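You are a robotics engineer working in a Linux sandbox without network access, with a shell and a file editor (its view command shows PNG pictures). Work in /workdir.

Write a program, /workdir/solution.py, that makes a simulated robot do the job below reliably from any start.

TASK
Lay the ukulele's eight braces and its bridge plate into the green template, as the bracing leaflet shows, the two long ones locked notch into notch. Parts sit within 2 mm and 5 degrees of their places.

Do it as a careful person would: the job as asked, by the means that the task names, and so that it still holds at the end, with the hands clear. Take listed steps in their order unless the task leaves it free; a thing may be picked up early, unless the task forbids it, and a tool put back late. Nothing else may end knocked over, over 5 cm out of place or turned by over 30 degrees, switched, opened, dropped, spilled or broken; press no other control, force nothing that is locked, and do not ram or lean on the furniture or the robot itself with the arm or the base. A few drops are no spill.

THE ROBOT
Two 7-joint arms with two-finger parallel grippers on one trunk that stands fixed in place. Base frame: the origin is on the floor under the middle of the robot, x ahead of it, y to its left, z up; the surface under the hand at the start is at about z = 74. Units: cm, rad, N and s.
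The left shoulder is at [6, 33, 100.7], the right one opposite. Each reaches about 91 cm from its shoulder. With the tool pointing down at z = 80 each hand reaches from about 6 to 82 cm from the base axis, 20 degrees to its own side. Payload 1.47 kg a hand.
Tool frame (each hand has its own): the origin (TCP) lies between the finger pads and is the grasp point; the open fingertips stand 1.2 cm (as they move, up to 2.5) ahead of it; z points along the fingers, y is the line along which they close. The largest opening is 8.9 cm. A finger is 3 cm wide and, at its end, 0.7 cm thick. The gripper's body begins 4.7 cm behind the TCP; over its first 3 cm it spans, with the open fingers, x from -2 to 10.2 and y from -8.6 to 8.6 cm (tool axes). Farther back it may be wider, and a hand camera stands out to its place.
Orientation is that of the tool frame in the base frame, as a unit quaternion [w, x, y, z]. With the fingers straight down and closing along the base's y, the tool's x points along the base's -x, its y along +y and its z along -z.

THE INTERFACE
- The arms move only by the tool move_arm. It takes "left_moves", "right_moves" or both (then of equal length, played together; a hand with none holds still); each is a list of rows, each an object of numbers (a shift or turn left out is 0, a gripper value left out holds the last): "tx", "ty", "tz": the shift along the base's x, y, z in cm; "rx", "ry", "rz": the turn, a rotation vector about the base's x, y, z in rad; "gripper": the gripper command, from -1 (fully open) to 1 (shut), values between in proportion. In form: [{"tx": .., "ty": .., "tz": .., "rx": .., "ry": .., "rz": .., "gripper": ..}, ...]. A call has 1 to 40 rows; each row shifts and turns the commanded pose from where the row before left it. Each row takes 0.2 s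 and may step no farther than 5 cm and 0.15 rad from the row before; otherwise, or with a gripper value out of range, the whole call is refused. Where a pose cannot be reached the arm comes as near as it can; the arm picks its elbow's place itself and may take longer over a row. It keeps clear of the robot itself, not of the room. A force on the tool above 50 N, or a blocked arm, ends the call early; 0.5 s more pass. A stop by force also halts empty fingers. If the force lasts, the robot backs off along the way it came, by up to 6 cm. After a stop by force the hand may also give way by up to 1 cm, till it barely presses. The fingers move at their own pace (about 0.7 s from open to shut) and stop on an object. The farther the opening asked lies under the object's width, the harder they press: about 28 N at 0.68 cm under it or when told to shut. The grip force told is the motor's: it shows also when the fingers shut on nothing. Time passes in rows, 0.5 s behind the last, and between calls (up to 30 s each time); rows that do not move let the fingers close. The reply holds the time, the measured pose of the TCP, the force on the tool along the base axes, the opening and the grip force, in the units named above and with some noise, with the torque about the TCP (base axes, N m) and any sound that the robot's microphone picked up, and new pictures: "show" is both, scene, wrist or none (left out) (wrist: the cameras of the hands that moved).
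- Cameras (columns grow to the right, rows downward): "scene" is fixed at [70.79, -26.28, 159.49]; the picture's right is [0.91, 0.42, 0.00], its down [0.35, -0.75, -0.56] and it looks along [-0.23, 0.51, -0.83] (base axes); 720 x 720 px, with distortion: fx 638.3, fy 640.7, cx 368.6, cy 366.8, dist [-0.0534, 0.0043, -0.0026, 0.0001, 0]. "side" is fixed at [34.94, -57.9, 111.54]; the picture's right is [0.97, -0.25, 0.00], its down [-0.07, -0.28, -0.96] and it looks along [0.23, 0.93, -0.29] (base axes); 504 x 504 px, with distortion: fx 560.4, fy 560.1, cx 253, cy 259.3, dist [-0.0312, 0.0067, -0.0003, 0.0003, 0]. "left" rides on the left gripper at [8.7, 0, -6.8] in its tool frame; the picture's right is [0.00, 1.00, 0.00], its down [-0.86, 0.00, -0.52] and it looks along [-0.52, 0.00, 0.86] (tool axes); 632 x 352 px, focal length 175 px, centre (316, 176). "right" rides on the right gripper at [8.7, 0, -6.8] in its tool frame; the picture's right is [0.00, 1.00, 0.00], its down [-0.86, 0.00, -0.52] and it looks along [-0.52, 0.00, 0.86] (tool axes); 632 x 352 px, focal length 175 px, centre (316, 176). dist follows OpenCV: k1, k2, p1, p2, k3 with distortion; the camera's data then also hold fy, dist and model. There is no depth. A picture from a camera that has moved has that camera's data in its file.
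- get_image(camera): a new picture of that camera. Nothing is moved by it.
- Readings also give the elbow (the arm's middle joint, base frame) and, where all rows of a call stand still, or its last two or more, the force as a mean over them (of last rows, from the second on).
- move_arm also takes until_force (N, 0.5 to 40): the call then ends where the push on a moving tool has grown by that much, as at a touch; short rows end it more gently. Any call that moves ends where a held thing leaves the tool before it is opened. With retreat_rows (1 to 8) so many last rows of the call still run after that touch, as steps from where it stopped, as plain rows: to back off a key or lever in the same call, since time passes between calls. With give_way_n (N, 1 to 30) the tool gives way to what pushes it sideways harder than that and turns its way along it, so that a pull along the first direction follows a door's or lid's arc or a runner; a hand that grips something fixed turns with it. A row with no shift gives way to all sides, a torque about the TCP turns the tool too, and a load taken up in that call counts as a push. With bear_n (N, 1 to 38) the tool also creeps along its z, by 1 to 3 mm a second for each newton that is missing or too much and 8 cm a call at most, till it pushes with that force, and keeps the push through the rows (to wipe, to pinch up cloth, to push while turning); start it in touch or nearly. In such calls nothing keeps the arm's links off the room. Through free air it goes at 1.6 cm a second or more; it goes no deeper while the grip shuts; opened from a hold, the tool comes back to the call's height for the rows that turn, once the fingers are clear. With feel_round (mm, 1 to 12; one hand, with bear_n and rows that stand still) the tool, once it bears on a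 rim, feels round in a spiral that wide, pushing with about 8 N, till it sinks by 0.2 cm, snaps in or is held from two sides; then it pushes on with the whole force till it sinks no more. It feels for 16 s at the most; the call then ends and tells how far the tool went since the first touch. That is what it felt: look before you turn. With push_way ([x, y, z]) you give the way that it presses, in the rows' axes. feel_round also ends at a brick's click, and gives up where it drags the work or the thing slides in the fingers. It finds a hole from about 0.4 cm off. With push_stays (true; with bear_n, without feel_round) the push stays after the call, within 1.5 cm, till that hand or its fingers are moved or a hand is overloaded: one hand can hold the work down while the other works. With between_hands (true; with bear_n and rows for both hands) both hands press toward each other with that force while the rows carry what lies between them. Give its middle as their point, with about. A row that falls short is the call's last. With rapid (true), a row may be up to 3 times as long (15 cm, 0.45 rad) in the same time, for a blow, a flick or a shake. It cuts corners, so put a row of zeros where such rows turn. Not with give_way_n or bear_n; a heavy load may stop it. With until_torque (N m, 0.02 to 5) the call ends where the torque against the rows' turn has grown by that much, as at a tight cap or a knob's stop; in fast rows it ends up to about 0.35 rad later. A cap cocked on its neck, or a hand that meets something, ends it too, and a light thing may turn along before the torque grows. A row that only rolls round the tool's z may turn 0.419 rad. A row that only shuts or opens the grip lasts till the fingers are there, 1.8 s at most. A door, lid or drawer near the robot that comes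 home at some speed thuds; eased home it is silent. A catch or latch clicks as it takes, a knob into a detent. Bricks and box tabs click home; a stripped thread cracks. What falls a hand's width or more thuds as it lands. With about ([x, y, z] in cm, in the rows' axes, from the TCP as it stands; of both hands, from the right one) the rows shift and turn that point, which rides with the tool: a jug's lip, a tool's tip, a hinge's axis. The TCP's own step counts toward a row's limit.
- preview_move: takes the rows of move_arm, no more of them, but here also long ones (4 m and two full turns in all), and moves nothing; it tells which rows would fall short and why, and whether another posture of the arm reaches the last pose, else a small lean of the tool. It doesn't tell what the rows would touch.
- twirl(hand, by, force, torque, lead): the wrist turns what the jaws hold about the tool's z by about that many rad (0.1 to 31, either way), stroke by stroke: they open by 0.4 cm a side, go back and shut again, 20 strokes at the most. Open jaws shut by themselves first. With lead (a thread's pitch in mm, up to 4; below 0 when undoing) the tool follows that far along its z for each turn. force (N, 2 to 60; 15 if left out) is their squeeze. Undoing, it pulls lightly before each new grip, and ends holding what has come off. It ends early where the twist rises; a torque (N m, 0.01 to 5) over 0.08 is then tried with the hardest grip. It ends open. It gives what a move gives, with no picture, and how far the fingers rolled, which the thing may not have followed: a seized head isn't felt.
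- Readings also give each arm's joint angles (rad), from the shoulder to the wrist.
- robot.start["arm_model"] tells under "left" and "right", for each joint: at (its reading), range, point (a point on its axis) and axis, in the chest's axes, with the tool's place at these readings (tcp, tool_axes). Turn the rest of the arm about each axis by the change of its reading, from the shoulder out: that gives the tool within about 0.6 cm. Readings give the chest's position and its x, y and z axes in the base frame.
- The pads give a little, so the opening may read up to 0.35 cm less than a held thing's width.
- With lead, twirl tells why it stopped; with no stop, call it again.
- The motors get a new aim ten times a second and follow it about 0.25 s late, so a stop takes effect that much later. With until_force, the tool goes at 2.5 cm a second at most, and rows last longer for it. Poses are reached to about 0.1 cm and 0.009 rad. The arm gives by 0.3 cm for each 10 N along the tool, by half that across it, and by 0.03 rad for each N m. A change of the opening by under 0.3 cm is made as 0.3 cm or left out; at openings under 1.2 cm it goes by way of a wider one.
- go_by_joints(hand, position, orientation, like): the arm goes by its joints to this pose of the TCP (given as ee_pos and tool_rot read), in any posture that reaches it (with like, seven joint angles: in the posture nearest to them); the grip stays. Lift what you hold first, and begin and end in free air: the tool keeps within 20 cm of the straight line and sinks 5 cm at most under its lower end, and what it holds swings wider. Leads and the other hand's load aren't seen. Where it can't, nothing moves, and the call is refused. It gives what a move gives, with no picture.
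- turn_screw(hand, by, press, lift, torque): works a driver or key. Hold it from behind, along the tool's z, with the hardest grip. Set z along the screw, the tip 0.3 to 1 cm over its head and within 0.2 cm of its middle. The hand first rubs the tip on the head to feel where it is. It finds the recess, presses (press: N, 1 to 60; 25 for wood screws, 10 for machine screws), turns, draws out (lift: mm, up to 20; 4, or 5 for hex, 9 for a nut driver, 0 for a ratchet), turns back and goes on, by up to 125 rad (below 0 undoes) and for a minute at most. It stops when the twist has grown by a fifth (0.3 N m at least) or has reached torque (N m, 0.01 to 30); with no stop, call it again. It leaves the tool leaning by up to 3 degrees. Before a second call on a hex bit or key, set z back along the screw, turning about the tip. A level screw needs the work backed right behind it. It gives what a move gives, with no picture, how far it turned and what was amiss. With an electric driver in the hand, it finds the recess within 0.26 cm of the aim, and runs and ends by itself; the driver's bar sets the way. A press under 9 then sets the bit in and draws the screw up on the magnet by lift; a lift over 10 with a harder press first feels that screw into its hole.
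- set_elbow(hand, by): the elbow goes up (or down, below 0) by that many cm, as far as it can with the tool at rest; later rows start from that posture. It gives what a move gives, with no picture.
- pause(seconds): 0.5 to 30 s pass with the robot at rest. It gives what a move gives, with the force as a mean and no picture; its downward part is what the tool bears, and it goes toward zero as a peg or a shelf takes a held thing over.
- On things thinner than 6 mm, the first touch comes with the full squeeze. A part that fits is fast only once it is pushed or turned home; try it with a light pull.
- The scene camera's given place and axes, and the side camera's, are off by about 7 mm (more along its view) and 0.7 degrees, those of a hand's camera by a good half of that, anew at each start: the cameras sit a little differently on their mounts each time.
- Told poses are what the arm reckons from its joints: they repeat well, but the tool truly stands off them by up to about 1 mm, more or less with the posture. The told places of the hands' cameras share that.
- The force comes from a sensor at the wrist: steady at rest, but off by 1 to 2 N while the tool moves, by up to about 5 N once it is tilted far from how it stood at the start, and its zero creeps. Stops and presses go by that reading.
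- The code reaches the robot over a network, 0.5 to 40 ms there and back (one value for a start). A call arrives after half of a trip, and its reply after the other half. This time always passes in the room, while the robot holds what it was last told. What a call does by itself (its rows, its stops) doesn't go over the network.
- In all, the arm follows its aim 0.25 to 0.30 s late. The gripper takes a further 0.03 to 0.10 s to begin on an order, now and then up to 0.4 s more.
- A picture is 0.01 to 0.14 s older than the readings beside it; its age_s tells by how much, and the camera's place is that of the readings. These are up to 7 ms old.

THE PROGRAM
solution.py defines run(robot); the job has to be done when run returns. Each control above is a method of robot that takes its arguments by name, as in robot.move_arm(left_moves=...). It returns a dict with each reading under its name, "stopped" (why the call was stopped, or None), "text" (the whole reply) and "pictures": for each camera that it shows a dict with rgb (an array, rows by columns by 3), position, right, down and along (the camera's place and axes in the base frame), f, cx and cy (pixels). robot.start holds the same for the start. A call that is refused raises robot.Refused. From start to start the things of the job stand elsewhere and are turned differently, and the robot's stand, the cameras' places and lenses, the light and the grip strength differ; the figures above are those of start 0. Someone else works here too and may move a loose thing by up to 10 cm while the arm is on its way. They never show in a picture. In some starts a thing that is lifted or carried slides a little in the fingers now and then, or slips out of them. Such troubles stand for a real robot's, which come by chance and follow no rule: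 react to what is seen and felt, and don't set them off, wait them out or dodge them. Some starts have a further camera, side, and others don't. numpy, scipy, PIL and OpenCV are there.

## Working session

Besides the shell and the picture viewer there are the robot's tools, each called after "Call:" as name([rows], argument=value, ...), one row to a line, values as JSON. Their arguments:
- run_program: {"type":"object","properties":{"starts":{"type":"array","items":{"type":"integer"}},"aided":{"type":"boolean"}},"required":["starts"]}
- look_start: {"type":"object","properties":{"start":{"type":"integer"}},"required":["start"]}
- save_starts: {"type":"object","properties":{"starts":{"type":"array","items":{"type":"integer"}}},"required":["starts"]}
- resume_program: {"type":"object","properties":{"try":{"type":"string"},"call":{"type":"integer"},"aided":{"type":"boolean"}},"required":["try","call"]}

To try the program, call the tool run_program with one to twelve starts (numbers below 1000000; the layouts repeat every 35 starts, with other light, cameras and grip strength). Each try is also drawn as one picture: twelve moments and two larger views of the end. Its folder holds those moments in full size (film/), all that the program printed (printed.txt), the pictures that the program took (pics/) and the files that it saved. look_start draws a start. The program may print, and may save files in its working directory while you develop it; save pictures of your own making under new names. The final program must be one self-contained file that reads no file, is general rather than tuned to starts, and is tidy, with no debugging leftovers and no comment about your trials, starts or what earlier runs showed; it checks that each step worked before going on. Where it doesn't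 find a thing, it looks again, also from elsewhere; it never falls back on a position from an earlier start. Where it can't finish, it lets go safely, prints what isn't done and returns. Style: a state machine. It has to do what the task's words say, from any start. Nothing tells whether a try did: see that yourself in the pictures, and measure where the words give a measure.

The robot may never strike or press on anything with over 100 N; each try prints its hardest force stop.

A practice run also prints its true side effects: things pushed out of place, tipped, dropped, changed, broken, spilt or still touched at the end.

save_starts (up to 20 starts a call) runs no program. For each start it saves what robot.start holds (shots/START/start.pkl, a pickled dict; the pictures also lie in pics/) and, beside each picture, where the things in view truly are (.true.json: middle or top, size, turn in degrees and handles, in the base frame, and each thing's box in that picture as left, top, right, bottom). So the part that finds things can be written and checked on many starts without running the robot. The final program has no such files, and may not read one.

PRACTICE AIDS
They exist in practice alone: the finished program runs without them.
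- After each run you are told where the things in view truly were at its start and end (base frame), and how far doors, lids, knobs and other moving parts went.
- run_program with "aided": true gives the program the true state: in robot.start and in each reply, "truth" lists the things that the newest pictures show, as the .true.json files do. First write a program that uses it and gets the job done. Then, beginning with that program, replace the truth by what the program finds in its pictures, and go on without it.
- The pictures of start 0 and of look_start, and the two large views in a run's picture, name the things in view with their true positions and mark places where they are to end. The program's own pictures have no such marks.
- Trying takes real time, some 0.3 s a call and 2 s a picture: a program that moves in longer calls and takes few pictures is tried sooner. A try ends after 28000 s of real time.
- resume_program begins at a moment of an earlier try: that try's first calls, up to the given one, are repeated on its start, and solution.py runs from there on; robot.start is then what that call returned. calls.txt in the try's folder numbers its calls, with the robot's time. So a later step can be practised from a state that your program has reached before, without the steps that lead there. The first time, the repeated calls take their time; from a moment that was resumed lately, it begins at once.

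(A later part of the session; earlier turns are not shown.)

Call:
run_program(starts=[100,101,102,103,104,105,106,107,108,109,110,111])

```text
start 100: the program ran to its end; ended at 933 s after 386 calls; force stops 1, the hardest at 50 N; side effects: none; picture: runs/034_start100/film.png
truly, at the start (base frame, cm): lower cross brace middle [60.8, 64.7, 74.7], turned -10.0 degrees; upper cross brace middle [73.1, 60.4, 74.7], turned 0.0 degrees; transverse bar middle [55.8, 57.5, 74.8], turned -2.0 degrees; neck brace middle [67.6, 50.5, 74.4], turned -14.0 degrees; long tone bar middle [76.9, 18.3, 74.6], turned -90.0 degrees; short tone bar middle [58.4, 4.6, 74.6], turned -61.0 degrees; finger brace middle [51.2, 2.9, 74.5], turned 18.0 degrees; finger brace middle [62.8, -8.2, 74.5], turned 16.0 degrees; bridge plate middle [73.5, 1.5, 75.0], turned -29.0 degrees; white plug middle [52.0, -13.4, 74.5], turned 90.0 degrees; white plug middle [52.0, -17.6, 74.5], turned 90.0 degrees; white lead middle [62.0, -15.4, 74.2]; yellow plug middle [48.9, -26.9, 74.5], turned 0.0 degrees; plate rest middle [73.5, 1.5, 74.4], turned -119.0 degrees; yellow plug middle [53.1, -26.9, 74.5], turned 0.0 degrees
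truly, at the end (base frame, cm): lower cross brace middle [63.4, 29.2, 76.6], turned -45.0 degrees; upper cross brace middle [60.6, 29.3, 76.6], turned -135.0 degrees; transverse bar middle [62.0, 41.7, 76.6], turned 0.0 degrees; neck brace middle [62.0, 44.4, 76.2], turned 0.0 degrees; long tone bar middle [78.6, 14.7, 74.7], turned -90.0 degrees; short tone bar middle [58.4, 4.6, 74.6], turned -61.0 degrees; finger brace middle [51.2, 2.9, 74.5], turned 18.0 degrees; finger brace middle [62.8, -8.2, 74.5], turned 16.0 degrees; bridge plate middle [61.9, 24.9, 76.1], turned -90.0 degrees; yellow lead middle [51.1, -36.0, 74.2]; yellow plug middle [48.9, -26.9, 74.5], turned 0.0 degrees; yellow plug middle [53.1, -26.9, 74.5], turned 0.0 degrees; white plug middle [52.0, -17.6, 74.5], turned 90.0 degrees; bracing leaflet middle [88.5, 29.5, 87.3], turned -90.0 degrees; white plug middle [52.0, -13.4, 74.5], turned 90.0 degrees; white lead middle [62.0, -15.4, 74.2]
Not done: could not get a hold on the long tone bar. Not laid: long tone bar, short tone bar, finger brace, finger brace

start 101: the program ran to its end; ended at 548 s after 291 calls; force stops 0; side effects: none; picture: runs/034_start101/film.png
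truly, at the start (base frame, cm): lower cross brace middle [64.6, 60.4, 74.7], turned -1.0 degrees; upper cross brace middle [58.8, 54.0, 74.7], turned -2.0 degrees; transverse bar middle [53.6, 45.8, 74.8], turned 17.0 degrees; neck brace middle [41.5, 31.2, 74.4], turned -72.0 degrees; long tone bar middle [39.1, 18.3, 74.6], turned -33.0 degrees; short tone bar middle [69.2, -8.0, 74.6], turned -179.0 degrees; finger brace middle [78.7, -4.0, 74.5], turned -171.0 degrees; finger brace middle [43.5, -5.1, 74.5], turned 33.0 degrees; bridge plate middle [60.0, -0.8, 75.0], turned 12.0 degrees; plate rest middle [60.0, -0.8, 74.4], turned -78.0 degrees; white plug middle [52.0, -18.4, 74.5], turned 90.0 degrees; white plug middle [52.0, -22.6, 74.5], turned 90.0 degrees; white lead middle [62.0, -20.5, 74.2]; yellow plug middle [48.9, -32.0, 74.5], turned 0.0 degrees; yellow plug middle [53.1, -32.0, 74.5], turned 0.0 degrees
truly, at the end (base frame, cm): lower cross brace middle [63.4, 24.2, 76.6], turned -45.0 degrees; upper cross brace middle [60.6, 24.2, 76.6], turned -135.0 degrees; transverse bar middle [62.0, 36.7, 76.6], turned 0.0 degrees; neck brace middle [62.1, 39.4, 76.2], turned 0.0 degrees; long tone bar middle [61.7, 14.7, 76.5], turned -14.0 degrees; short tone bar middle [61.5, 11.3, 76.4], turned -14.0 degrees; finger brace middle [54.6, 22.0, 76.4], turned -45.0 degrees; finger brace middle [69.4, 21.8, 76.4], turned -135.0 degrees; bridge plate middle [61.9, 19.9, 76.1], turned -90.0 degrees; yellow lead middle [51.0, -41.0, 74.2]; yellow plug middle [48.9, -32.0, 74.5], turned 0.0 degrees; yellow plug middle [53.1, -32.0, 74.5], turned 0.0 degrees; white plug middle [52.0, -22.6, 74.5], turned 90.0 degrees; white plug middle [52.0, -18.4,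 74.5], turned 90.0 degrees; bracing leaflet middle [87.8, 26.3, 87.3], turned -90.0 degrees; white lead middle [62.0, -20.5, 74.2]

start 102: the program ran to its end; ended at 661 s after 336 calls; force stops 0; side effects: none; picture: runs/034_start102/film.png
truly, at the start (base frame, cm): lower cross brace middle [60.6, 63.7, 74.7], turned 8.0 degrees; upper cross brace middle [64.9, 59.7, 74.7], turned 2.0 degrees; transverse bar middle [51.0, 52.3, 74.8], turned -23.0 degrees; neck brace middle [47.1, 22.4, 74.4], turned -88.0 degrees; long tone bar middle [49.4, -4.4, 74.6], turned -7.0 degrees; short tone bar middle [52.5, 7.4, 74.6], turned 24.0 degrees; finger brace middle [61.9, -2.1, 74.5], turned 1.0 degrees; finger brace middle [53.3, 1.3, 74.5], turned -81.0 degrees; bridge plate middle [71.4, 0.6, 75.0], turned -5.0 degrees; white plug middle [52.0, -13.4, 74.5], turned 90.0 degrees; white plug middle [52.0, -17.6, 74.5], turned 90.0 degrees; white lead middle [62.0, -15.5, 74.2]; yellow plug middle [48.9, -27.0, 74.5], turned 0.0 degrees; plate rest middle [71.4, 0.6, 74.4], turned -95.0 degrees; yellow plug middle [53.1, -27.0, 74.5], turned 0.0 degrees
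truly, at the end (base frame, cm): lower cross brace middle [63.4, 29.2, 76.6], turned -45.0 degrees; upper cross brace middle [60.6, 29.2, 76.6], turned -135.0 degrees; transverse bar middle [62.1, 41.7, 76.6], turned 0.0 degrees; neck brace middle [62.1, 44.4, 76.2], turned 0.0 degrees; long tone bar middle [61.7, 19.7, 76.5], turned -14.0 degrees; short tone bar middle [61.4, 16.3, 76.4], turned 166.0 degrees; finger brace middle [54.6, 26.9, 76.4], turned -45.0 degrees; finger brace middle [69.4, 26.9, 76.4], turned 46.0 degrees; bridge plate middle [61.9, 24.9, 76.1], turned -90.0 degrees; yellow lead middle [51.0, -36.0, 74.2]; yellow plug middle [48.9, -27.0, 74.5], turned 0.0 degrees; yellow plug middle [53.1, -27.0, 74.5], turned 0.0 degrees; white plug middle [52.0, -17.6, 74.5], turned 90.0 degrees; bracing leaflet middle [87.4, 29.3, 87.3], turned -91.0 degrees; white plug middle [52.0, -13.4, 74.5], turned 90.0 degrees; white lead middle [62.0, -15.5, 74.2]

start 103: the program ran to its end; ended at 449 s after 249 calls; force stops 0; side effects: none; picture: runs/034_start103/film.png
truly, at the start (base frame, cm): lower cross brace middle [55.2, 64.6, 74.7], turned -1.0 degrees; upper cross brace middle [60.2, 59.5, 74.7], turned 5.0 degrees; transverse bar middle [48.6, 55.4, 74.8], turned 0.0 degrees; neck brace middle [65.4, 52.2, 74.4], turned 144.0 degrees; long tone bar middle [56.1, -8.9, 74.6], turned -17.0 degrees; short tone bar middle [39.2, 22.9, 74.6], turned -64.0 degrees; finger brace middle [45.1, 11.2, 74.5], turned 123.0 degrees; finger brace middle [67.4, 4.8, 74.5], turned -96.0 degrees; bridge plate middle [60.4, 4.4, 75.0], turned -6.0 degrees; plate rest middle [60.4, 4.4, 74.4], turned -96.0 degrees; white plug middle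 [52.0, -13.4, 74.5], turned 90.0 degrees; white plug middle [52.0, -17.6, 74.5], turned 90.0 degrees; white lead middle [62.0, -15.5, 74.2]; yellow plug middle [48.9, -27.0, 74.5], turned 0.0 degrees; yellow plug middle [53.1, -27.0, 74.5], turned 0.0 degrees
truly, at the end (base frame, cm): lower cross brace middle [63.4, 29.2, 76.6], turned -45.0 degrees; upper cross brace middle [60.6, 29.2, 76.6], turned -135.0 degrees; transverse bar middle [62.1, 41.7, 76.6], turned 0.0 degrees; neck brace middle [62.1, 44.4, 76.2], turned -180.0 degrees; long tone bar middle [61.7, 19.7, 76.5], turned -14.0 degrees; short tone bar middle [61.5, 16.3, 76.4], turned -14.0 degrees; finger brace middle [69.4, 26.8, 76.4], turned -135.0 degrees; finger brace middle [54.6, 26.9, 76.4], turned -46.0 degrees; bridge plate middle [62.0, 24.9, 76.1], turned -90.0 degrees; yellow lead middle [51.0, -36.0, 74.2]; yellow plug middle [48.9, -27.0, 74.5], turned 0.0 degrees; yellow plug middle [53.1, -27.0, 74.5], turned 0.0 degrees; bracing leaflet middle [86.7, 33.8, 87.3], turned -87.0 degrees; white plug middle [52.0, -17.6, 74.5], turned 90.0 degrees; white plug middle [52.0, -13.4, 74.5], turned 90.0 degrees; white lead middle [62.0, -15.5, 74.2]

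start 104: the program ran to its end; ended at 481 s after 257 calls; force stops 0; side effects: none; picture: runs/034_start104/film.png
truly, at the start (base frame, cm): lower cross brace middle [47.6, 58.1, 74.7], turned -179.0 degrees; upper cross brace middle [55.8, 54.2, 74.7], turned -2.0 degrees; transverse bar middle [60.5, 50.2, 74.8], turned -178.0 degrees; neck brace middle [60.1, 46.4, 74.4], turned 8.0 degrees; long tone bar middle [53.2, 2.6, 74.6], turned -11.0 degrees; short tone bar middle [69.7, 3.6, 74.6], turned -14.0 degrees; finger brace middle [70.2, -14.3, 74.5], turned -32.0 degrees; finger brace middle [39.7, -2.9, 74.5], turned 158.0 degrees; bridge plate middle [63.1, -7.3, 75.0], turned 8.0 degrees; white plug middle [52.0, -18.4, 74.5], turned 90.0 degrees; white plug middle [52.0, -22.6, 74.5], turned 90.0 degrees; plate rest middle [63.1, -7.3, 74.4], turned -82.0 degrees; white lead middle [62.0, -20.5, 74.2]; yellow plug middle [48.9, -32.0, 74.5], turned 0.0 degrees
truly, at the end (base frame, cm): lower cross brace middle [63.4, 24.2, 76.6], turned -45.0 degrees; upper cross brace middle [60.6, 24.2, 76.6], turned -135.0 degrees; transverse bar middle [62.1, 36.7, 76.6], turned 180.0 degrees; neck brace middle [62.1, 39.4, 76.2], turned 0.0 degrees; long tone bar middle [61.7, 14.7, 76.5], turned -14.0 degrees; short tone bar middle [61.5, 11.3, 76.4], turned -14.0 degrees; finger brace middle [54.6, 21.9, 76.4], turned -45.0 degrees; finger brace middle [69.4, 21.8, 76.4], turned -135.0 degrees; bridge plate middle [62.0, 19.9, 76.1], turned -90.0 degrees; yellow lead middle [51.0, -41.0, 74.2]; yellow plug middle [48.9, -32.0, 74.5], turned 0.0 degrees; yellow plug middle [53.1, -32.0, 74.5], turned 0.0 degrees; white plug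 middle [52.0, -22.6, 74.5], turned 90.0 degrees; white plug middle [52.0, -18.4, 74.5], turned 90.0 degrees; bracing leaflet middle [88.1, 22.1, 87.3], turned -90.0 degrees; white lead middle [62.0, -20.5, 74.2]

start 105: the program ran to its end; ended at 506 s after 263 calls; force stops 0; side effects: none; picture: runs/034_start105/film.png
truly, at the start (base frame, cm): lower cross brace middle [50.7, 55.6, 74.7], turned 6.0 degrees; upper cross brace middle [69.0, 44.9, 74.7], turned -3.0 degrees; transverse bar middle [60.4, 49.0, 74.8], turned 0.0 degrees; neck brace middle [40.0, 49.5, 74.4], turned -17.0 degrees; long tone bar middle [55.4, -1.1, 74.6], turned -124.0 degrees; short tone bar middle [38.3, 18.7, 74.6], turned 118.0 degrees; finger brace middle [62.7, -5.4, 74.5], turned 99.0 degrees; finger brace middle [63.7, 1.9, 74.5], turned 72.0 degrees; bridge plate middle [68.6, -4.2, 75.0], turned 2.0 degrees; yellow lead middle [51.0, -41.0, 74.2]; yellow plug middle [53.1, -32.0, 74.5], turned 0.0 degrees; yellow plug middle [48.9, -32.0, 74.5], turned 0.0 degrees; wiring chart middle [88.4, -51.0, 87.3], turned -90.0 degrees; white plug middle [52.0, -22.6, 74.5], turned 90.0 degrees; white lead middle [62.0, -20.5, 74.2]; white plug middle [52.0, -18.4, 74.5], turned 90.0 degrees
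truly, at the end (base frame, cm): lower cross brace middle [63.4, 24.2, 76.6], turned -45.0 degrees; upper cross brace middle [60.6, 24.2, 76.6], turned -135.0 degrees; transverse bar middle [62.1, 36.7, 76.6], turned 0.0 degrees; neck brace middle [62.1, 39.4, 76.2], turned 0.0 degrees; long tone bar middle [61.7, 14.7, 76.5], turned -14.0 degrees; short tone bar middle [61.4, 11.3, 76.4], turned 166.0 degrees; finger brace middle [54.6, 21.9, 76.4], turned 135.0 degrees; finger brace middle [69.4, 21.9, 76.4], turned -135.0 degrees; bridge plate middle [62.0, 19.9, 76.1], turned -90.0 degrees; yellow lead middle [51.0, -41.0, 74.2]; yellow plug middle [48.9, -32.0, 74.5], turned 0.0 degrees; yellow plug middle [53.1, -32.0, 74.5], turned 0.0 degrees; white plug middle [52.0, -22.6, 74.5], turned 90.0 degrees; white plug middle [52.0, -18.4, 74.5], turned 90.0 degrees; bracing leaflet middle [86.8, 21.2, 87.3], turned -88.0 degrees; white lead middle [62.0, -20.5, 74.2]

start 106: the program ran to its end; ended at 530 s after 270 calls; force stops 0; side effects: none; picture: runs/034_start106/film.png
truly, at the start (base frame, cm): lower cross brace middle [66.9, 58.4, 74.7], turned 2.0 degrees; upper cross brace middle [60.4, 55.1, 74.7], turned 3.0 degrees; transverse bar middle [56.6, 51.8, 74.8], turned -3.0 degrees; neck brace middle [61.5, 47.5, 74.4], turned -9.0 degrees; long tone bar middle [74.4, -10.1, 74.6], turned 85.0 degrees; short tone bar middle [36.6, 5.1, 74.6], turned -138.0 degrees; finger brace middle [36.3, 17.3, 74.5], turned 21.0 degrees; finger brace middle [47.0, -8.8, 74.5], turned 41.0 degrees; bridge plate middle [57.3, -6.6, 75.0], turned -1.0 degrees; white plug middle [52.0, -18.4, 74.5], turned 90.0 degrees; plate rest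 middle [57.3, -6.6, 74.4], turned -91.0 degrees; white plug middle [52.0, -22.6, 74.5], turned 90.0 degrees; white lead middle [62.0, -20.4, 74.2]; yellow plug middle [48.9, -31.9, 74.5], turned 0.0 degrees
truly, at the end (base frame, cm): lower cross brace middle [63.4, 24.3, 76.6], turned -45.0 degrees; upper cross brace middle [60.5, 24.2, 76.6], turned -135.0 degrees; transverse bar middle [62.0, 36.7, 76.6], turned 0.0 degrees; neck brace middle [62.1, 39.5, 76.2], turned 0.0 degrees; long tone bar middle [61.7, 14.7, 76.5], turned 166.0 degrees; short tone bar middle [61.5, 11.3, 76.4], turned -14.0 degrees; finger brace middle [69.4, 21.8, 76.4], turned -135.0 degrees; finger brace middle [54.6, 21.9, 76.4], turned 135.0 degrees; bridge plate middle [61.9, 19.9, 76.1], turned -90.0 degrees; yellow lead middle [51.1, -41.0, 74.2]; yellow plug middle [48.9, -31.9, 74.5], turned 0.0 degrees; yellow plug middle [53.1, -31.9, 74.5], turned 0.0 degrees; white plug middle [52.0, -22.6, 74.5], turned 90.0 degrees; white plug middle [52.0, -18.4, 74.5], turned 90.0 degrees; bracing leaflet middle [87.2, 25.7, 87.3], turned -88.0 degrees; white lead middle [62.0, -20.4, 74.2]

start 107: the program ran to its end; ended at 642 s after 336 calls; force stops 0; side effects: none; picture: runs/034_start107/film.png
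truly, at the start (base frame, cm): lower cross brace middle [67.2, 58.9, 74.7], turned 8.0 degrees; upper cross brace middle [52.4, 55.0, 74.7], turned 0.0 degrees; transverse bar middle [60.4, 50.7, 74.8], turned 3.0 degrees; neck brace middle [50.6, 45.6, 74.4], turned 11.0 degrees; long tone bar middle [48.4, -0.4, 74.6], turned -9.0 degrees; short tone bar middle [55.9, -6.2, 74.6], turned -167.0 degrees; finger brace middle [57.5, 4.6, 74.5], turned 12.0 degrees; finger brace middle [73.6, -14.8, 74.5], turned 53.0 degrees; bridge plate middle [68.4, -0.5, 75.0], turned -2.0 degrees; white plug middle [52.0, -18.4, 74.5], turned 90.0 degrees; white plug middle [52.0, -22.6, 74.5], turned 90.0 degrees; plate rest middle [68.4, -0.5, 74.4], turned -92.0 degrees; white lead middle [62.0, -20.5, 74.2]; yellow plug middle [48.9, -32.0, 74.5], turned 0.0 degrees; yellow plug middle [53.1, -32.0, 74.5], turned 0.0 degrees; bracing leaflet middle [86.6, 24.9, 87.3], turned -88.0 degrees
truly, at the end (base frame, cm): lower cross brace middle [63.4, 24.2, 76.6], turned -45.0 degrees; upper cross brace middle [60.6, 24.2, 76.6], turned -135.0 degrees; transverse bar middle [62.1, 36.7, 76.6], turned 0.0 degrees; neck brace middle [62.1, 39.4, 76.2], turned 0.0 degrees; long tone bar middle [61.7, 14.7, 76.5], turned -14.0 degrees; short tone bar middle [61.5, 11.3, 76.4], turned -14.0 degrees; finger brace middle [69.4, 21.8, 76.4], turned -135.0 degrees; finger brace middle [54.6, 21.8, 76.4], turned 135.0 degrees; bridge plate middle [62.0, 19.9, 76.1], turned -90.0 degrees; yellow lead middle [51.0, -41.0, 74.2]; yellow plug middle [48.9, -32.0, 74.5], turned 0.0 degrees; yellow plug middle [53.1, -32.0, 74.5], turned 0.0 degrees; white plug middle [52.0, -22.6, 74.5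], turned 90.0 degrees; white plug middle [52.0, -18.4, 74.5], turned 90.0 degrees; bracing leaflet middle [86.6, 24.9, 87.3], turned -88.0 degrees; white lead middle [62.0, -20.5, 74.2]

start 108: the program ran to its end; ended at 533 s after 269 calls; force stops 0; side effects: none; picture: runs/034_start108/film.png
truly, at the start (base frame, cm): lower cross brace middle [60.6, 57.2, 74.7], turned -2.0 degrees; upper cross brace middle [59.8, 53.9, 74.7], turned 3.0 degrees; transverse bar middle [59.0, 47.2, 74.8], turned -5.0 degrees; neck brace middle [59.5, 61.0, 74.4], turned 1.0 degrees; long tone bar middle [38.6, 8.3, 74.6], turned -92.0 degrees; short tone bar middle [70.6, 1.4, 74.6], turned 130.0 degrees; finger brace middle [53.0, 1.1, 74.5], turned 106.0 degrees; finger brace middle [60.2, 2.4, 74.5], turned 99.0 degrees; bridge plate middle [64.5, -9.0, 75.0], turned 0.0 degrees; white plug middle [52.0, -18.4, 74.5], turned 90.0 degrees; plate rest middle [64.5, -9.0, 74.4], turned -90.0 degrees; white plug middle [52.0, -22.6, 74.5], turned 90.0 degrees; white lead middle [62.0, -20.4, 74.2]
truly, at the end (base frame, cm): lower cross brace middle [63.4, 24.3, 76.6], turned -45.0 degrees; upper cross brace middle [60.6, 24.2, 76.6], turned -135.0 degrees; transverse bar middle [62.1, 36.8, 76.6], turned 0.0 degrees; neck brace middle [62.1, 39.5, 76.2], turned 0.0 degrees; long tone bar middle [61.7, 14.7, 76.5], turned -14.0 degrees; short tone bar middle [61.4, 11.3, 76.4], turned 166.0 degrees; finger brace middle [69.4, 21.9, 76.4], turned -135.0 degrees; finger brace middle [54.6, 21.9, 76.4], turned 135.0 degrees; bridge plate middle [62.0, 19.9, 76.1], turned -90.0 degrees; yellow lead middle [51.1, -41.0, 74.2]; yellow plug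 middle [48.9, -31.9, 74.5], turned 0.0 degrees; yellow plug middle [53.1, -31.9, 74.5], turned 0.0 degrees; white plug middle [52.0, -22.6, 74.5], turned 90.0 degrees; white plug middle [52.0, -18.4, 74.5], turned 90.0 degrees; bracing leaflet middle [87.7, 24.8, 87.3], turned -91.0 degrees; white lead middle [62.0, -20.4, 74.2]

start 109: the program ran to its end; ended at 532 s after 278 calls; force stops 0; side effects: none; picture: runs/034_start109/film.png
truly, at the start (base frame, cm): lower cross brace middle [57.7, 60.1, 74.7], turned 0.0 degrees; upper cross brace middle [60.3, 54.1, 74.7], turned 0.0 degrees; transverse bar middle [62.2, 50.1, 74.8], turned -2.0 degrees; neck brace middle [54.4, 46.0, 74.4], turned 0.0 degrees; long tone bar middle [50.9, 1.1, 74.6], turned -20.0 degrees; short tone bar middle [44.4, 20.7, 74.6], turned 100.0 degrees; finger brace middle [63.9, -2.2, 74.5], turned 67.0 degrees; finger brace middle [52.3, -9.4, 74.5], turned -100.0 degrees; bridge plate middle [71.3, -2.8, 75.0], turned -8.0 degrees; white plug middle [52.0, -18.4, 74.5], turned 90.0 degrees; white plug middle [52.0, -22.6, 74.5], turned 90.0 degrees; white lead middle [62.0, -20.4, 74.2]; plate rest middle [71.3, -2.8, 74.4], turned -98.0 degrees; yellow plug middle [48.9, -31.9, 74.5], turned 0.0 degrees; yellow plug middle [53.1, -31.9, 74.5], turned 0.0 degrees; yellow lead middle [51.1, -41.0, 74.2]
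truly, at the end (base frame, cm): lower cross brace middle [63.4, 24.2, 76.6], turned -45.0 degrees; upper cross brace middle [60.6, 24.2, 76.6], turned -135.0 degrees; transverse bar middle [62.1, 36.8, 76.6], turned 0.0 degrees; neck brace middle [62.1, 39.5, 76.2], turned 0.0 degrees; long tone bar middle [61.7, 14.7, 76.5], turned -14.0 degrees; short tone bar middle [61.5, 11.3, 76.4], turned 166.0 degrees; finger brace middle [54.6, 21.9, 76.4], turned 135.0 degrees; finger brace middle [69.4, 21.8, 76.4], turned 45.0 degrees; bridge plate middle [62.1, 19.9, 76.1], turned -90.0 degrees; yellow lead middle [51.1, -41.0, 74.2]; yellow plug middle [48.9, -31.9, 74.5], turned 0.0 degrees; yellow plug middle [53.1, -31.9, 74.5], turned 0.0 degrees; white plug middle [52.0, -22.6, 74.5], turned 90.0 degrees; white plug middle [52.0, -18.4, 74.5], turned 90.0 degrees; bracing leaflet middle [86.5, 19.0, 87.3], turned -89.0 degrees; white lead middle [62.0, -20.4, 74.2]

start 110: the program ran to its end; ended at 547 s after 283 calls; force stops 0; side effects: none; picture: runs/034_start110/film.png
truly, at the start (base frame, cm): lower cross brace middle [68.6, 59.4, 74.7], turned -10.0 degrees; upper cross brace middle [62.9, 53.9, 74.7], turned 1.0 degrees; transverse bar middle [61.0, 50.6, 74.8], turned 0.0 degrees; neck brace middle [67.5, 46.4, 74.4], turned -17.0 degrees; long tone bar middle [38.3, 11.6, 74.6], turned -3.0 degrees; short tone bar middle [34.8, -6.0, 74.6], turned 156.0 degrees; finger brace middle [54.5, -2.2, 74.5], turned -68.0 degrees; finger brace middle [53.3, -8.3, 74.5], turned -25.0 degrees; bridge plate middle [72.9, -5.8, 75.0], turned 31.0 degrees; white plug middle [52.0, -18.4, 74.5], turned 90.0 degrees; white plug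 middle [52.0, -22.6, 74.5], turned 90.0 degrees; white lead middle [62.0, -20.5, 74.2]; plate rest middle [72.9, -5.8, 74.4], turned -59.0 degrees; yellow plug middle [48.9, -32.0, 74.5], turned 0.0 degrees
truly, at the end (base frame, cm): lower cross brace middle [63.4, 24.2, 76.6], turned -45.0 degrees; upper cross brace middle [60.6, 24.2, 76.6], turned -135.0 degrees; transverse bar middle [62.1, 36.7, 76.6], turned 0.0 degrees; neck brace middle [62.1, 39.4, 76.2], turned 0.0 degrees; long tone bar middle [61.7, 14.7, 76.5], turned -14.0 degrees; short tone bar middle [61.5, 11.3, 76.4], turned 166.0 degrees; finger brace middle [69.4, 21.9, 76.4], turned 45.0 degrees; finger brace middle [54.6, 21.9, 76.4], turned -45.0 degrees; bridge plate middle [62.0, 19.9, 76.1], turned -90.0 degrees; yellow lead middle [51.0, -41.0, 74.2]; yellow plug middle [48.9, -32.0, 74.5], turned 0.0 degrees; yellow plug middle [53.1, -32.0, 74.5], turned 0.0 degrees; white plug middle [52.0, -22.6, 74.5], turned 90.0 degrees; white plug middle [52.0, -18.4, 74.5], turned 90.0 degrees; bracing leaflet middle [87.7, 24.0, 87.3], turned -91.0 degrees; white lead middle [62.0, -20.5, 74.2]

start 111: the program ran to its end; ended at 612 s after 305 calls; force stops 0; side effects: none; picture: runs/034_start111/film.png
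truly, at the start (base frame, cm): lower cross brace middle [77.2, 54.0, 74.7], turned 4.0 degrees; upper cross brace middle [53.7, 53.6, 74.7], turned 0.0 degrees; transverse bar middle [60.8, 49.9, 74.8], turned 1.0 degrees; neck brace middle [56.3, 45.4, 74.4], turned -11.0 degrees; long tone bar middle [45.6, -14.5, 74.6], turned -11.0 degrees; short tone bar middle [87.7, -7.5, 74.6], turned -96.0 degrees; finger brace middle [41.7, 7.7, 74.5], turned 103.0 degrees; finger brace middle [49.3, -1.9, 74.5], turned -66.0 degrees; bridge plate middle [65.5, -8.4, 75.0], turned -26.0 degrees; white plug middle [52.0, -18.4, 74.5], turned 90.0 degrees; plate rest middle [65.5, -8.4, 74.4], turned -116.0 degrees; white plug middle [52.0, -22.6, 74.5], turned 90.0 degrees; white lead middle [62.0, -20.5, 74.2]; yellow plug middle [48.9, -32.0, 74.5], turned 0.0 degrees; yellow plug middle [53.1, -32.0, 74.5], turned 0.0 degrees
truly, at the end (base frame, cm): lower cross brace middle [63.4, 24.3, 76.6], turned -45.0 degrees; upper cross brace middle [60.6, 24.2, 76.6], turned -135.0 degrees; transverse bar middle [62.1, 36.7, 76.6], turned 0.0 degrees; neck brace middle [62.1, 39.4, 76.2], turned 0.0 degrees; long tone bar middle [61.7, 14.7, 76.5], turned -14.0 degrees; short tone bar middle [61.5, 11.3, 76.4], turned -14.0 degrees; finger brace middle [69.5, 21.9, 76.4], turned -135.0 degrees; finger brace middle [54.6, 21.9, 76.4], turned -45.0 degrees; bridge plate middle [62.1, 19.9, 76.1], turned -90.0 degrees; yellow lead middle [51.0, -41.0, 74.2]; yellow plug middle [48.9, -32.0, 74.5], turned 0.0 degrees; yellow plug middle [53.1, -32.0, 74.5], turned 0.0 degrees; white plug middle [52.0, -22.6, 74.5], turned 90.0 degrees; white plug middle [52.0, -18.4, 74.5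], turned 90.0 degrees; bracing leaflet middle [87.0, 22.7, 87.3], turned -86.0 degrees; white lead middle [62.0, -20.5, 74.2]
```

```bash
cd /workdir; cmp solution.py w/final1.py && echo same; ls runs | tail -20; ls runs/034_start100; cat runs/034_start100/printed.txt; wc -l runs/034_start100/calls.txt
```

```text
same
033_start76
033_start77
033_start78
033_start79
033_start80
033_start81
033_start82
033_start83
034_start100
034_start101
034_start102
034_start103
034_start104
034_start105
034_start106
034_start107
034_start108
034_start109
034_start110
034_start111
calls.txt
film
film.png
pics
printed.txt
solution.py
Not done: could not get a hold on the long tone bar. Not laid: long tone bar, short tone bar, finger brace, finger brace
386 runs/034_start100/calls.txt
```

```bash
cd /workdir; cut -c1-220 runs/034_start100/calls.txt | tail -120
```

```text
267 621.4 s move_arm
268 622.5 s go_by_joints
269 625.1 s move_arm
270 627.0 s move_arm
271 629.1 s move_arm
272 632.0 s move_arm
273 633.3 s move_arm
274 637.5 s move_arm
275 638.4 s move_arm
276 639.6 s go_by_joints
277 644.6 s move_arm
278 648.0 s move_arm
279 649.1 s go_by_joints
280 656.5 s move_arm
281 657.2 s move_arm
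282 658.6 s go_by_joints
283 662.7 s move_arm
284 663.8 s move_arm
285 665.1 s move_arm
286 667.9 s move_arm
287 669.0 s move_arm
288 673.7 s move_arm
289 674.5 s move_arm
290 676.1 s go_by_joints
291 679.9 s move_arm
292 680.8 s move_arm
293 681.9 s go_by_joints
294 686.9 s move_arm
295 690.5 s move_arm
296 691.6 s go_by_joints
297 696.1 s move_arm
298 697.1 s move_arm
299 698.4 s move_arm
300 701.2 s move_arm
301 702.2 s move_arm
302 703.5 s move_arm
303 705.2 s go_by_joints
304 708.1 s move_arm
305 713.5 s move_arm
306 723.7 s move_arm
307 724.5 s move_arm
308 725.3 s go_by_joints
309 729.6 s move_arm
310 731.4 s move_arm
311 733.5 s move_arm
312 736.2 s move_arm
313 737.3 s move_arm
314 738.7 s move_arm
315 741.6 s go_by_joints
316 745.5 s move_arm
317 746.3 s move_arm
318 747.6 s go_by_joints
319 751.4 s move_arm
320 752.3 s move_arm
321 753.4 s go_by_joints
322 758.3 s move_arm
323 761.6 s move_arm
324 762.7 s go_by_joints
325 766.3 s move_arm
326 767.4 s move_arm
327 768.7 s move_arm
328 771.5 s move_arm
329 772.5 s move_arm
330 773.6 s move_arm
331 774.6 s go_by_joints
332 777.7 s move_arm
333 783.1 s move_arm
334 793.2 s move_arm
335 793.9 s move_arm
336 797.4 s go_by_joints
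337 804.2 s move_arm
338 806.3 s move_arm
339 807.1 s go_by_joints
340 813.5 s move_arm
341 814.2 s move_arm
342 815.5 s go_by_joints
343 819.3 s move_arm
344 820.2 s move_arm
345 821.3 s go_by_joints
346 826.2 s move_arm
347 830.0 s move_arm
348 831.1 s go_by_joints
349 838.8 s move_arm
350 840.6 s move_arm
351 842.7 s move_arm
352 845.4 s move_arm
353 846.5 s move_arm
354 847.5 s move_arm
355 849.4 s go_by_joints
356 853.5 s move_arm
357 858.9 s move_arm
358 862.4 s move_arm
359 863.7 s go_by_joints
360 867.0 s move_arm
361 868.4 s move_arm
362 869.1 s go_by_joints
363 873.2 s move_arm
364 874.2 s move_arm
365 875.4 s go_by_joints
366 880.3 s move_arm
367 884.1 s move_arm
368 885.2 s go_by_joints
369 892.5 s move_arm
370 894.1 s move_arm
371 895.0 s go_by_joints
372 899.1 s move_arm
373 900.2 s move_arm
374 901.6 s move_arm
375 904.3 s move_arm
376 905.4 s move_arm
377 910.0 s move_arm
378 910.7 s move_arm
379 912.4 s go_by_joints
380 916.1 s move_arm
381 917.0 s move_arm
382 918.1 s go_by_joints
383 923.1 s move_arm
384 924.1 s move_arm
385 925.2 s go_by_joints
386 932.6 s move_arm
```

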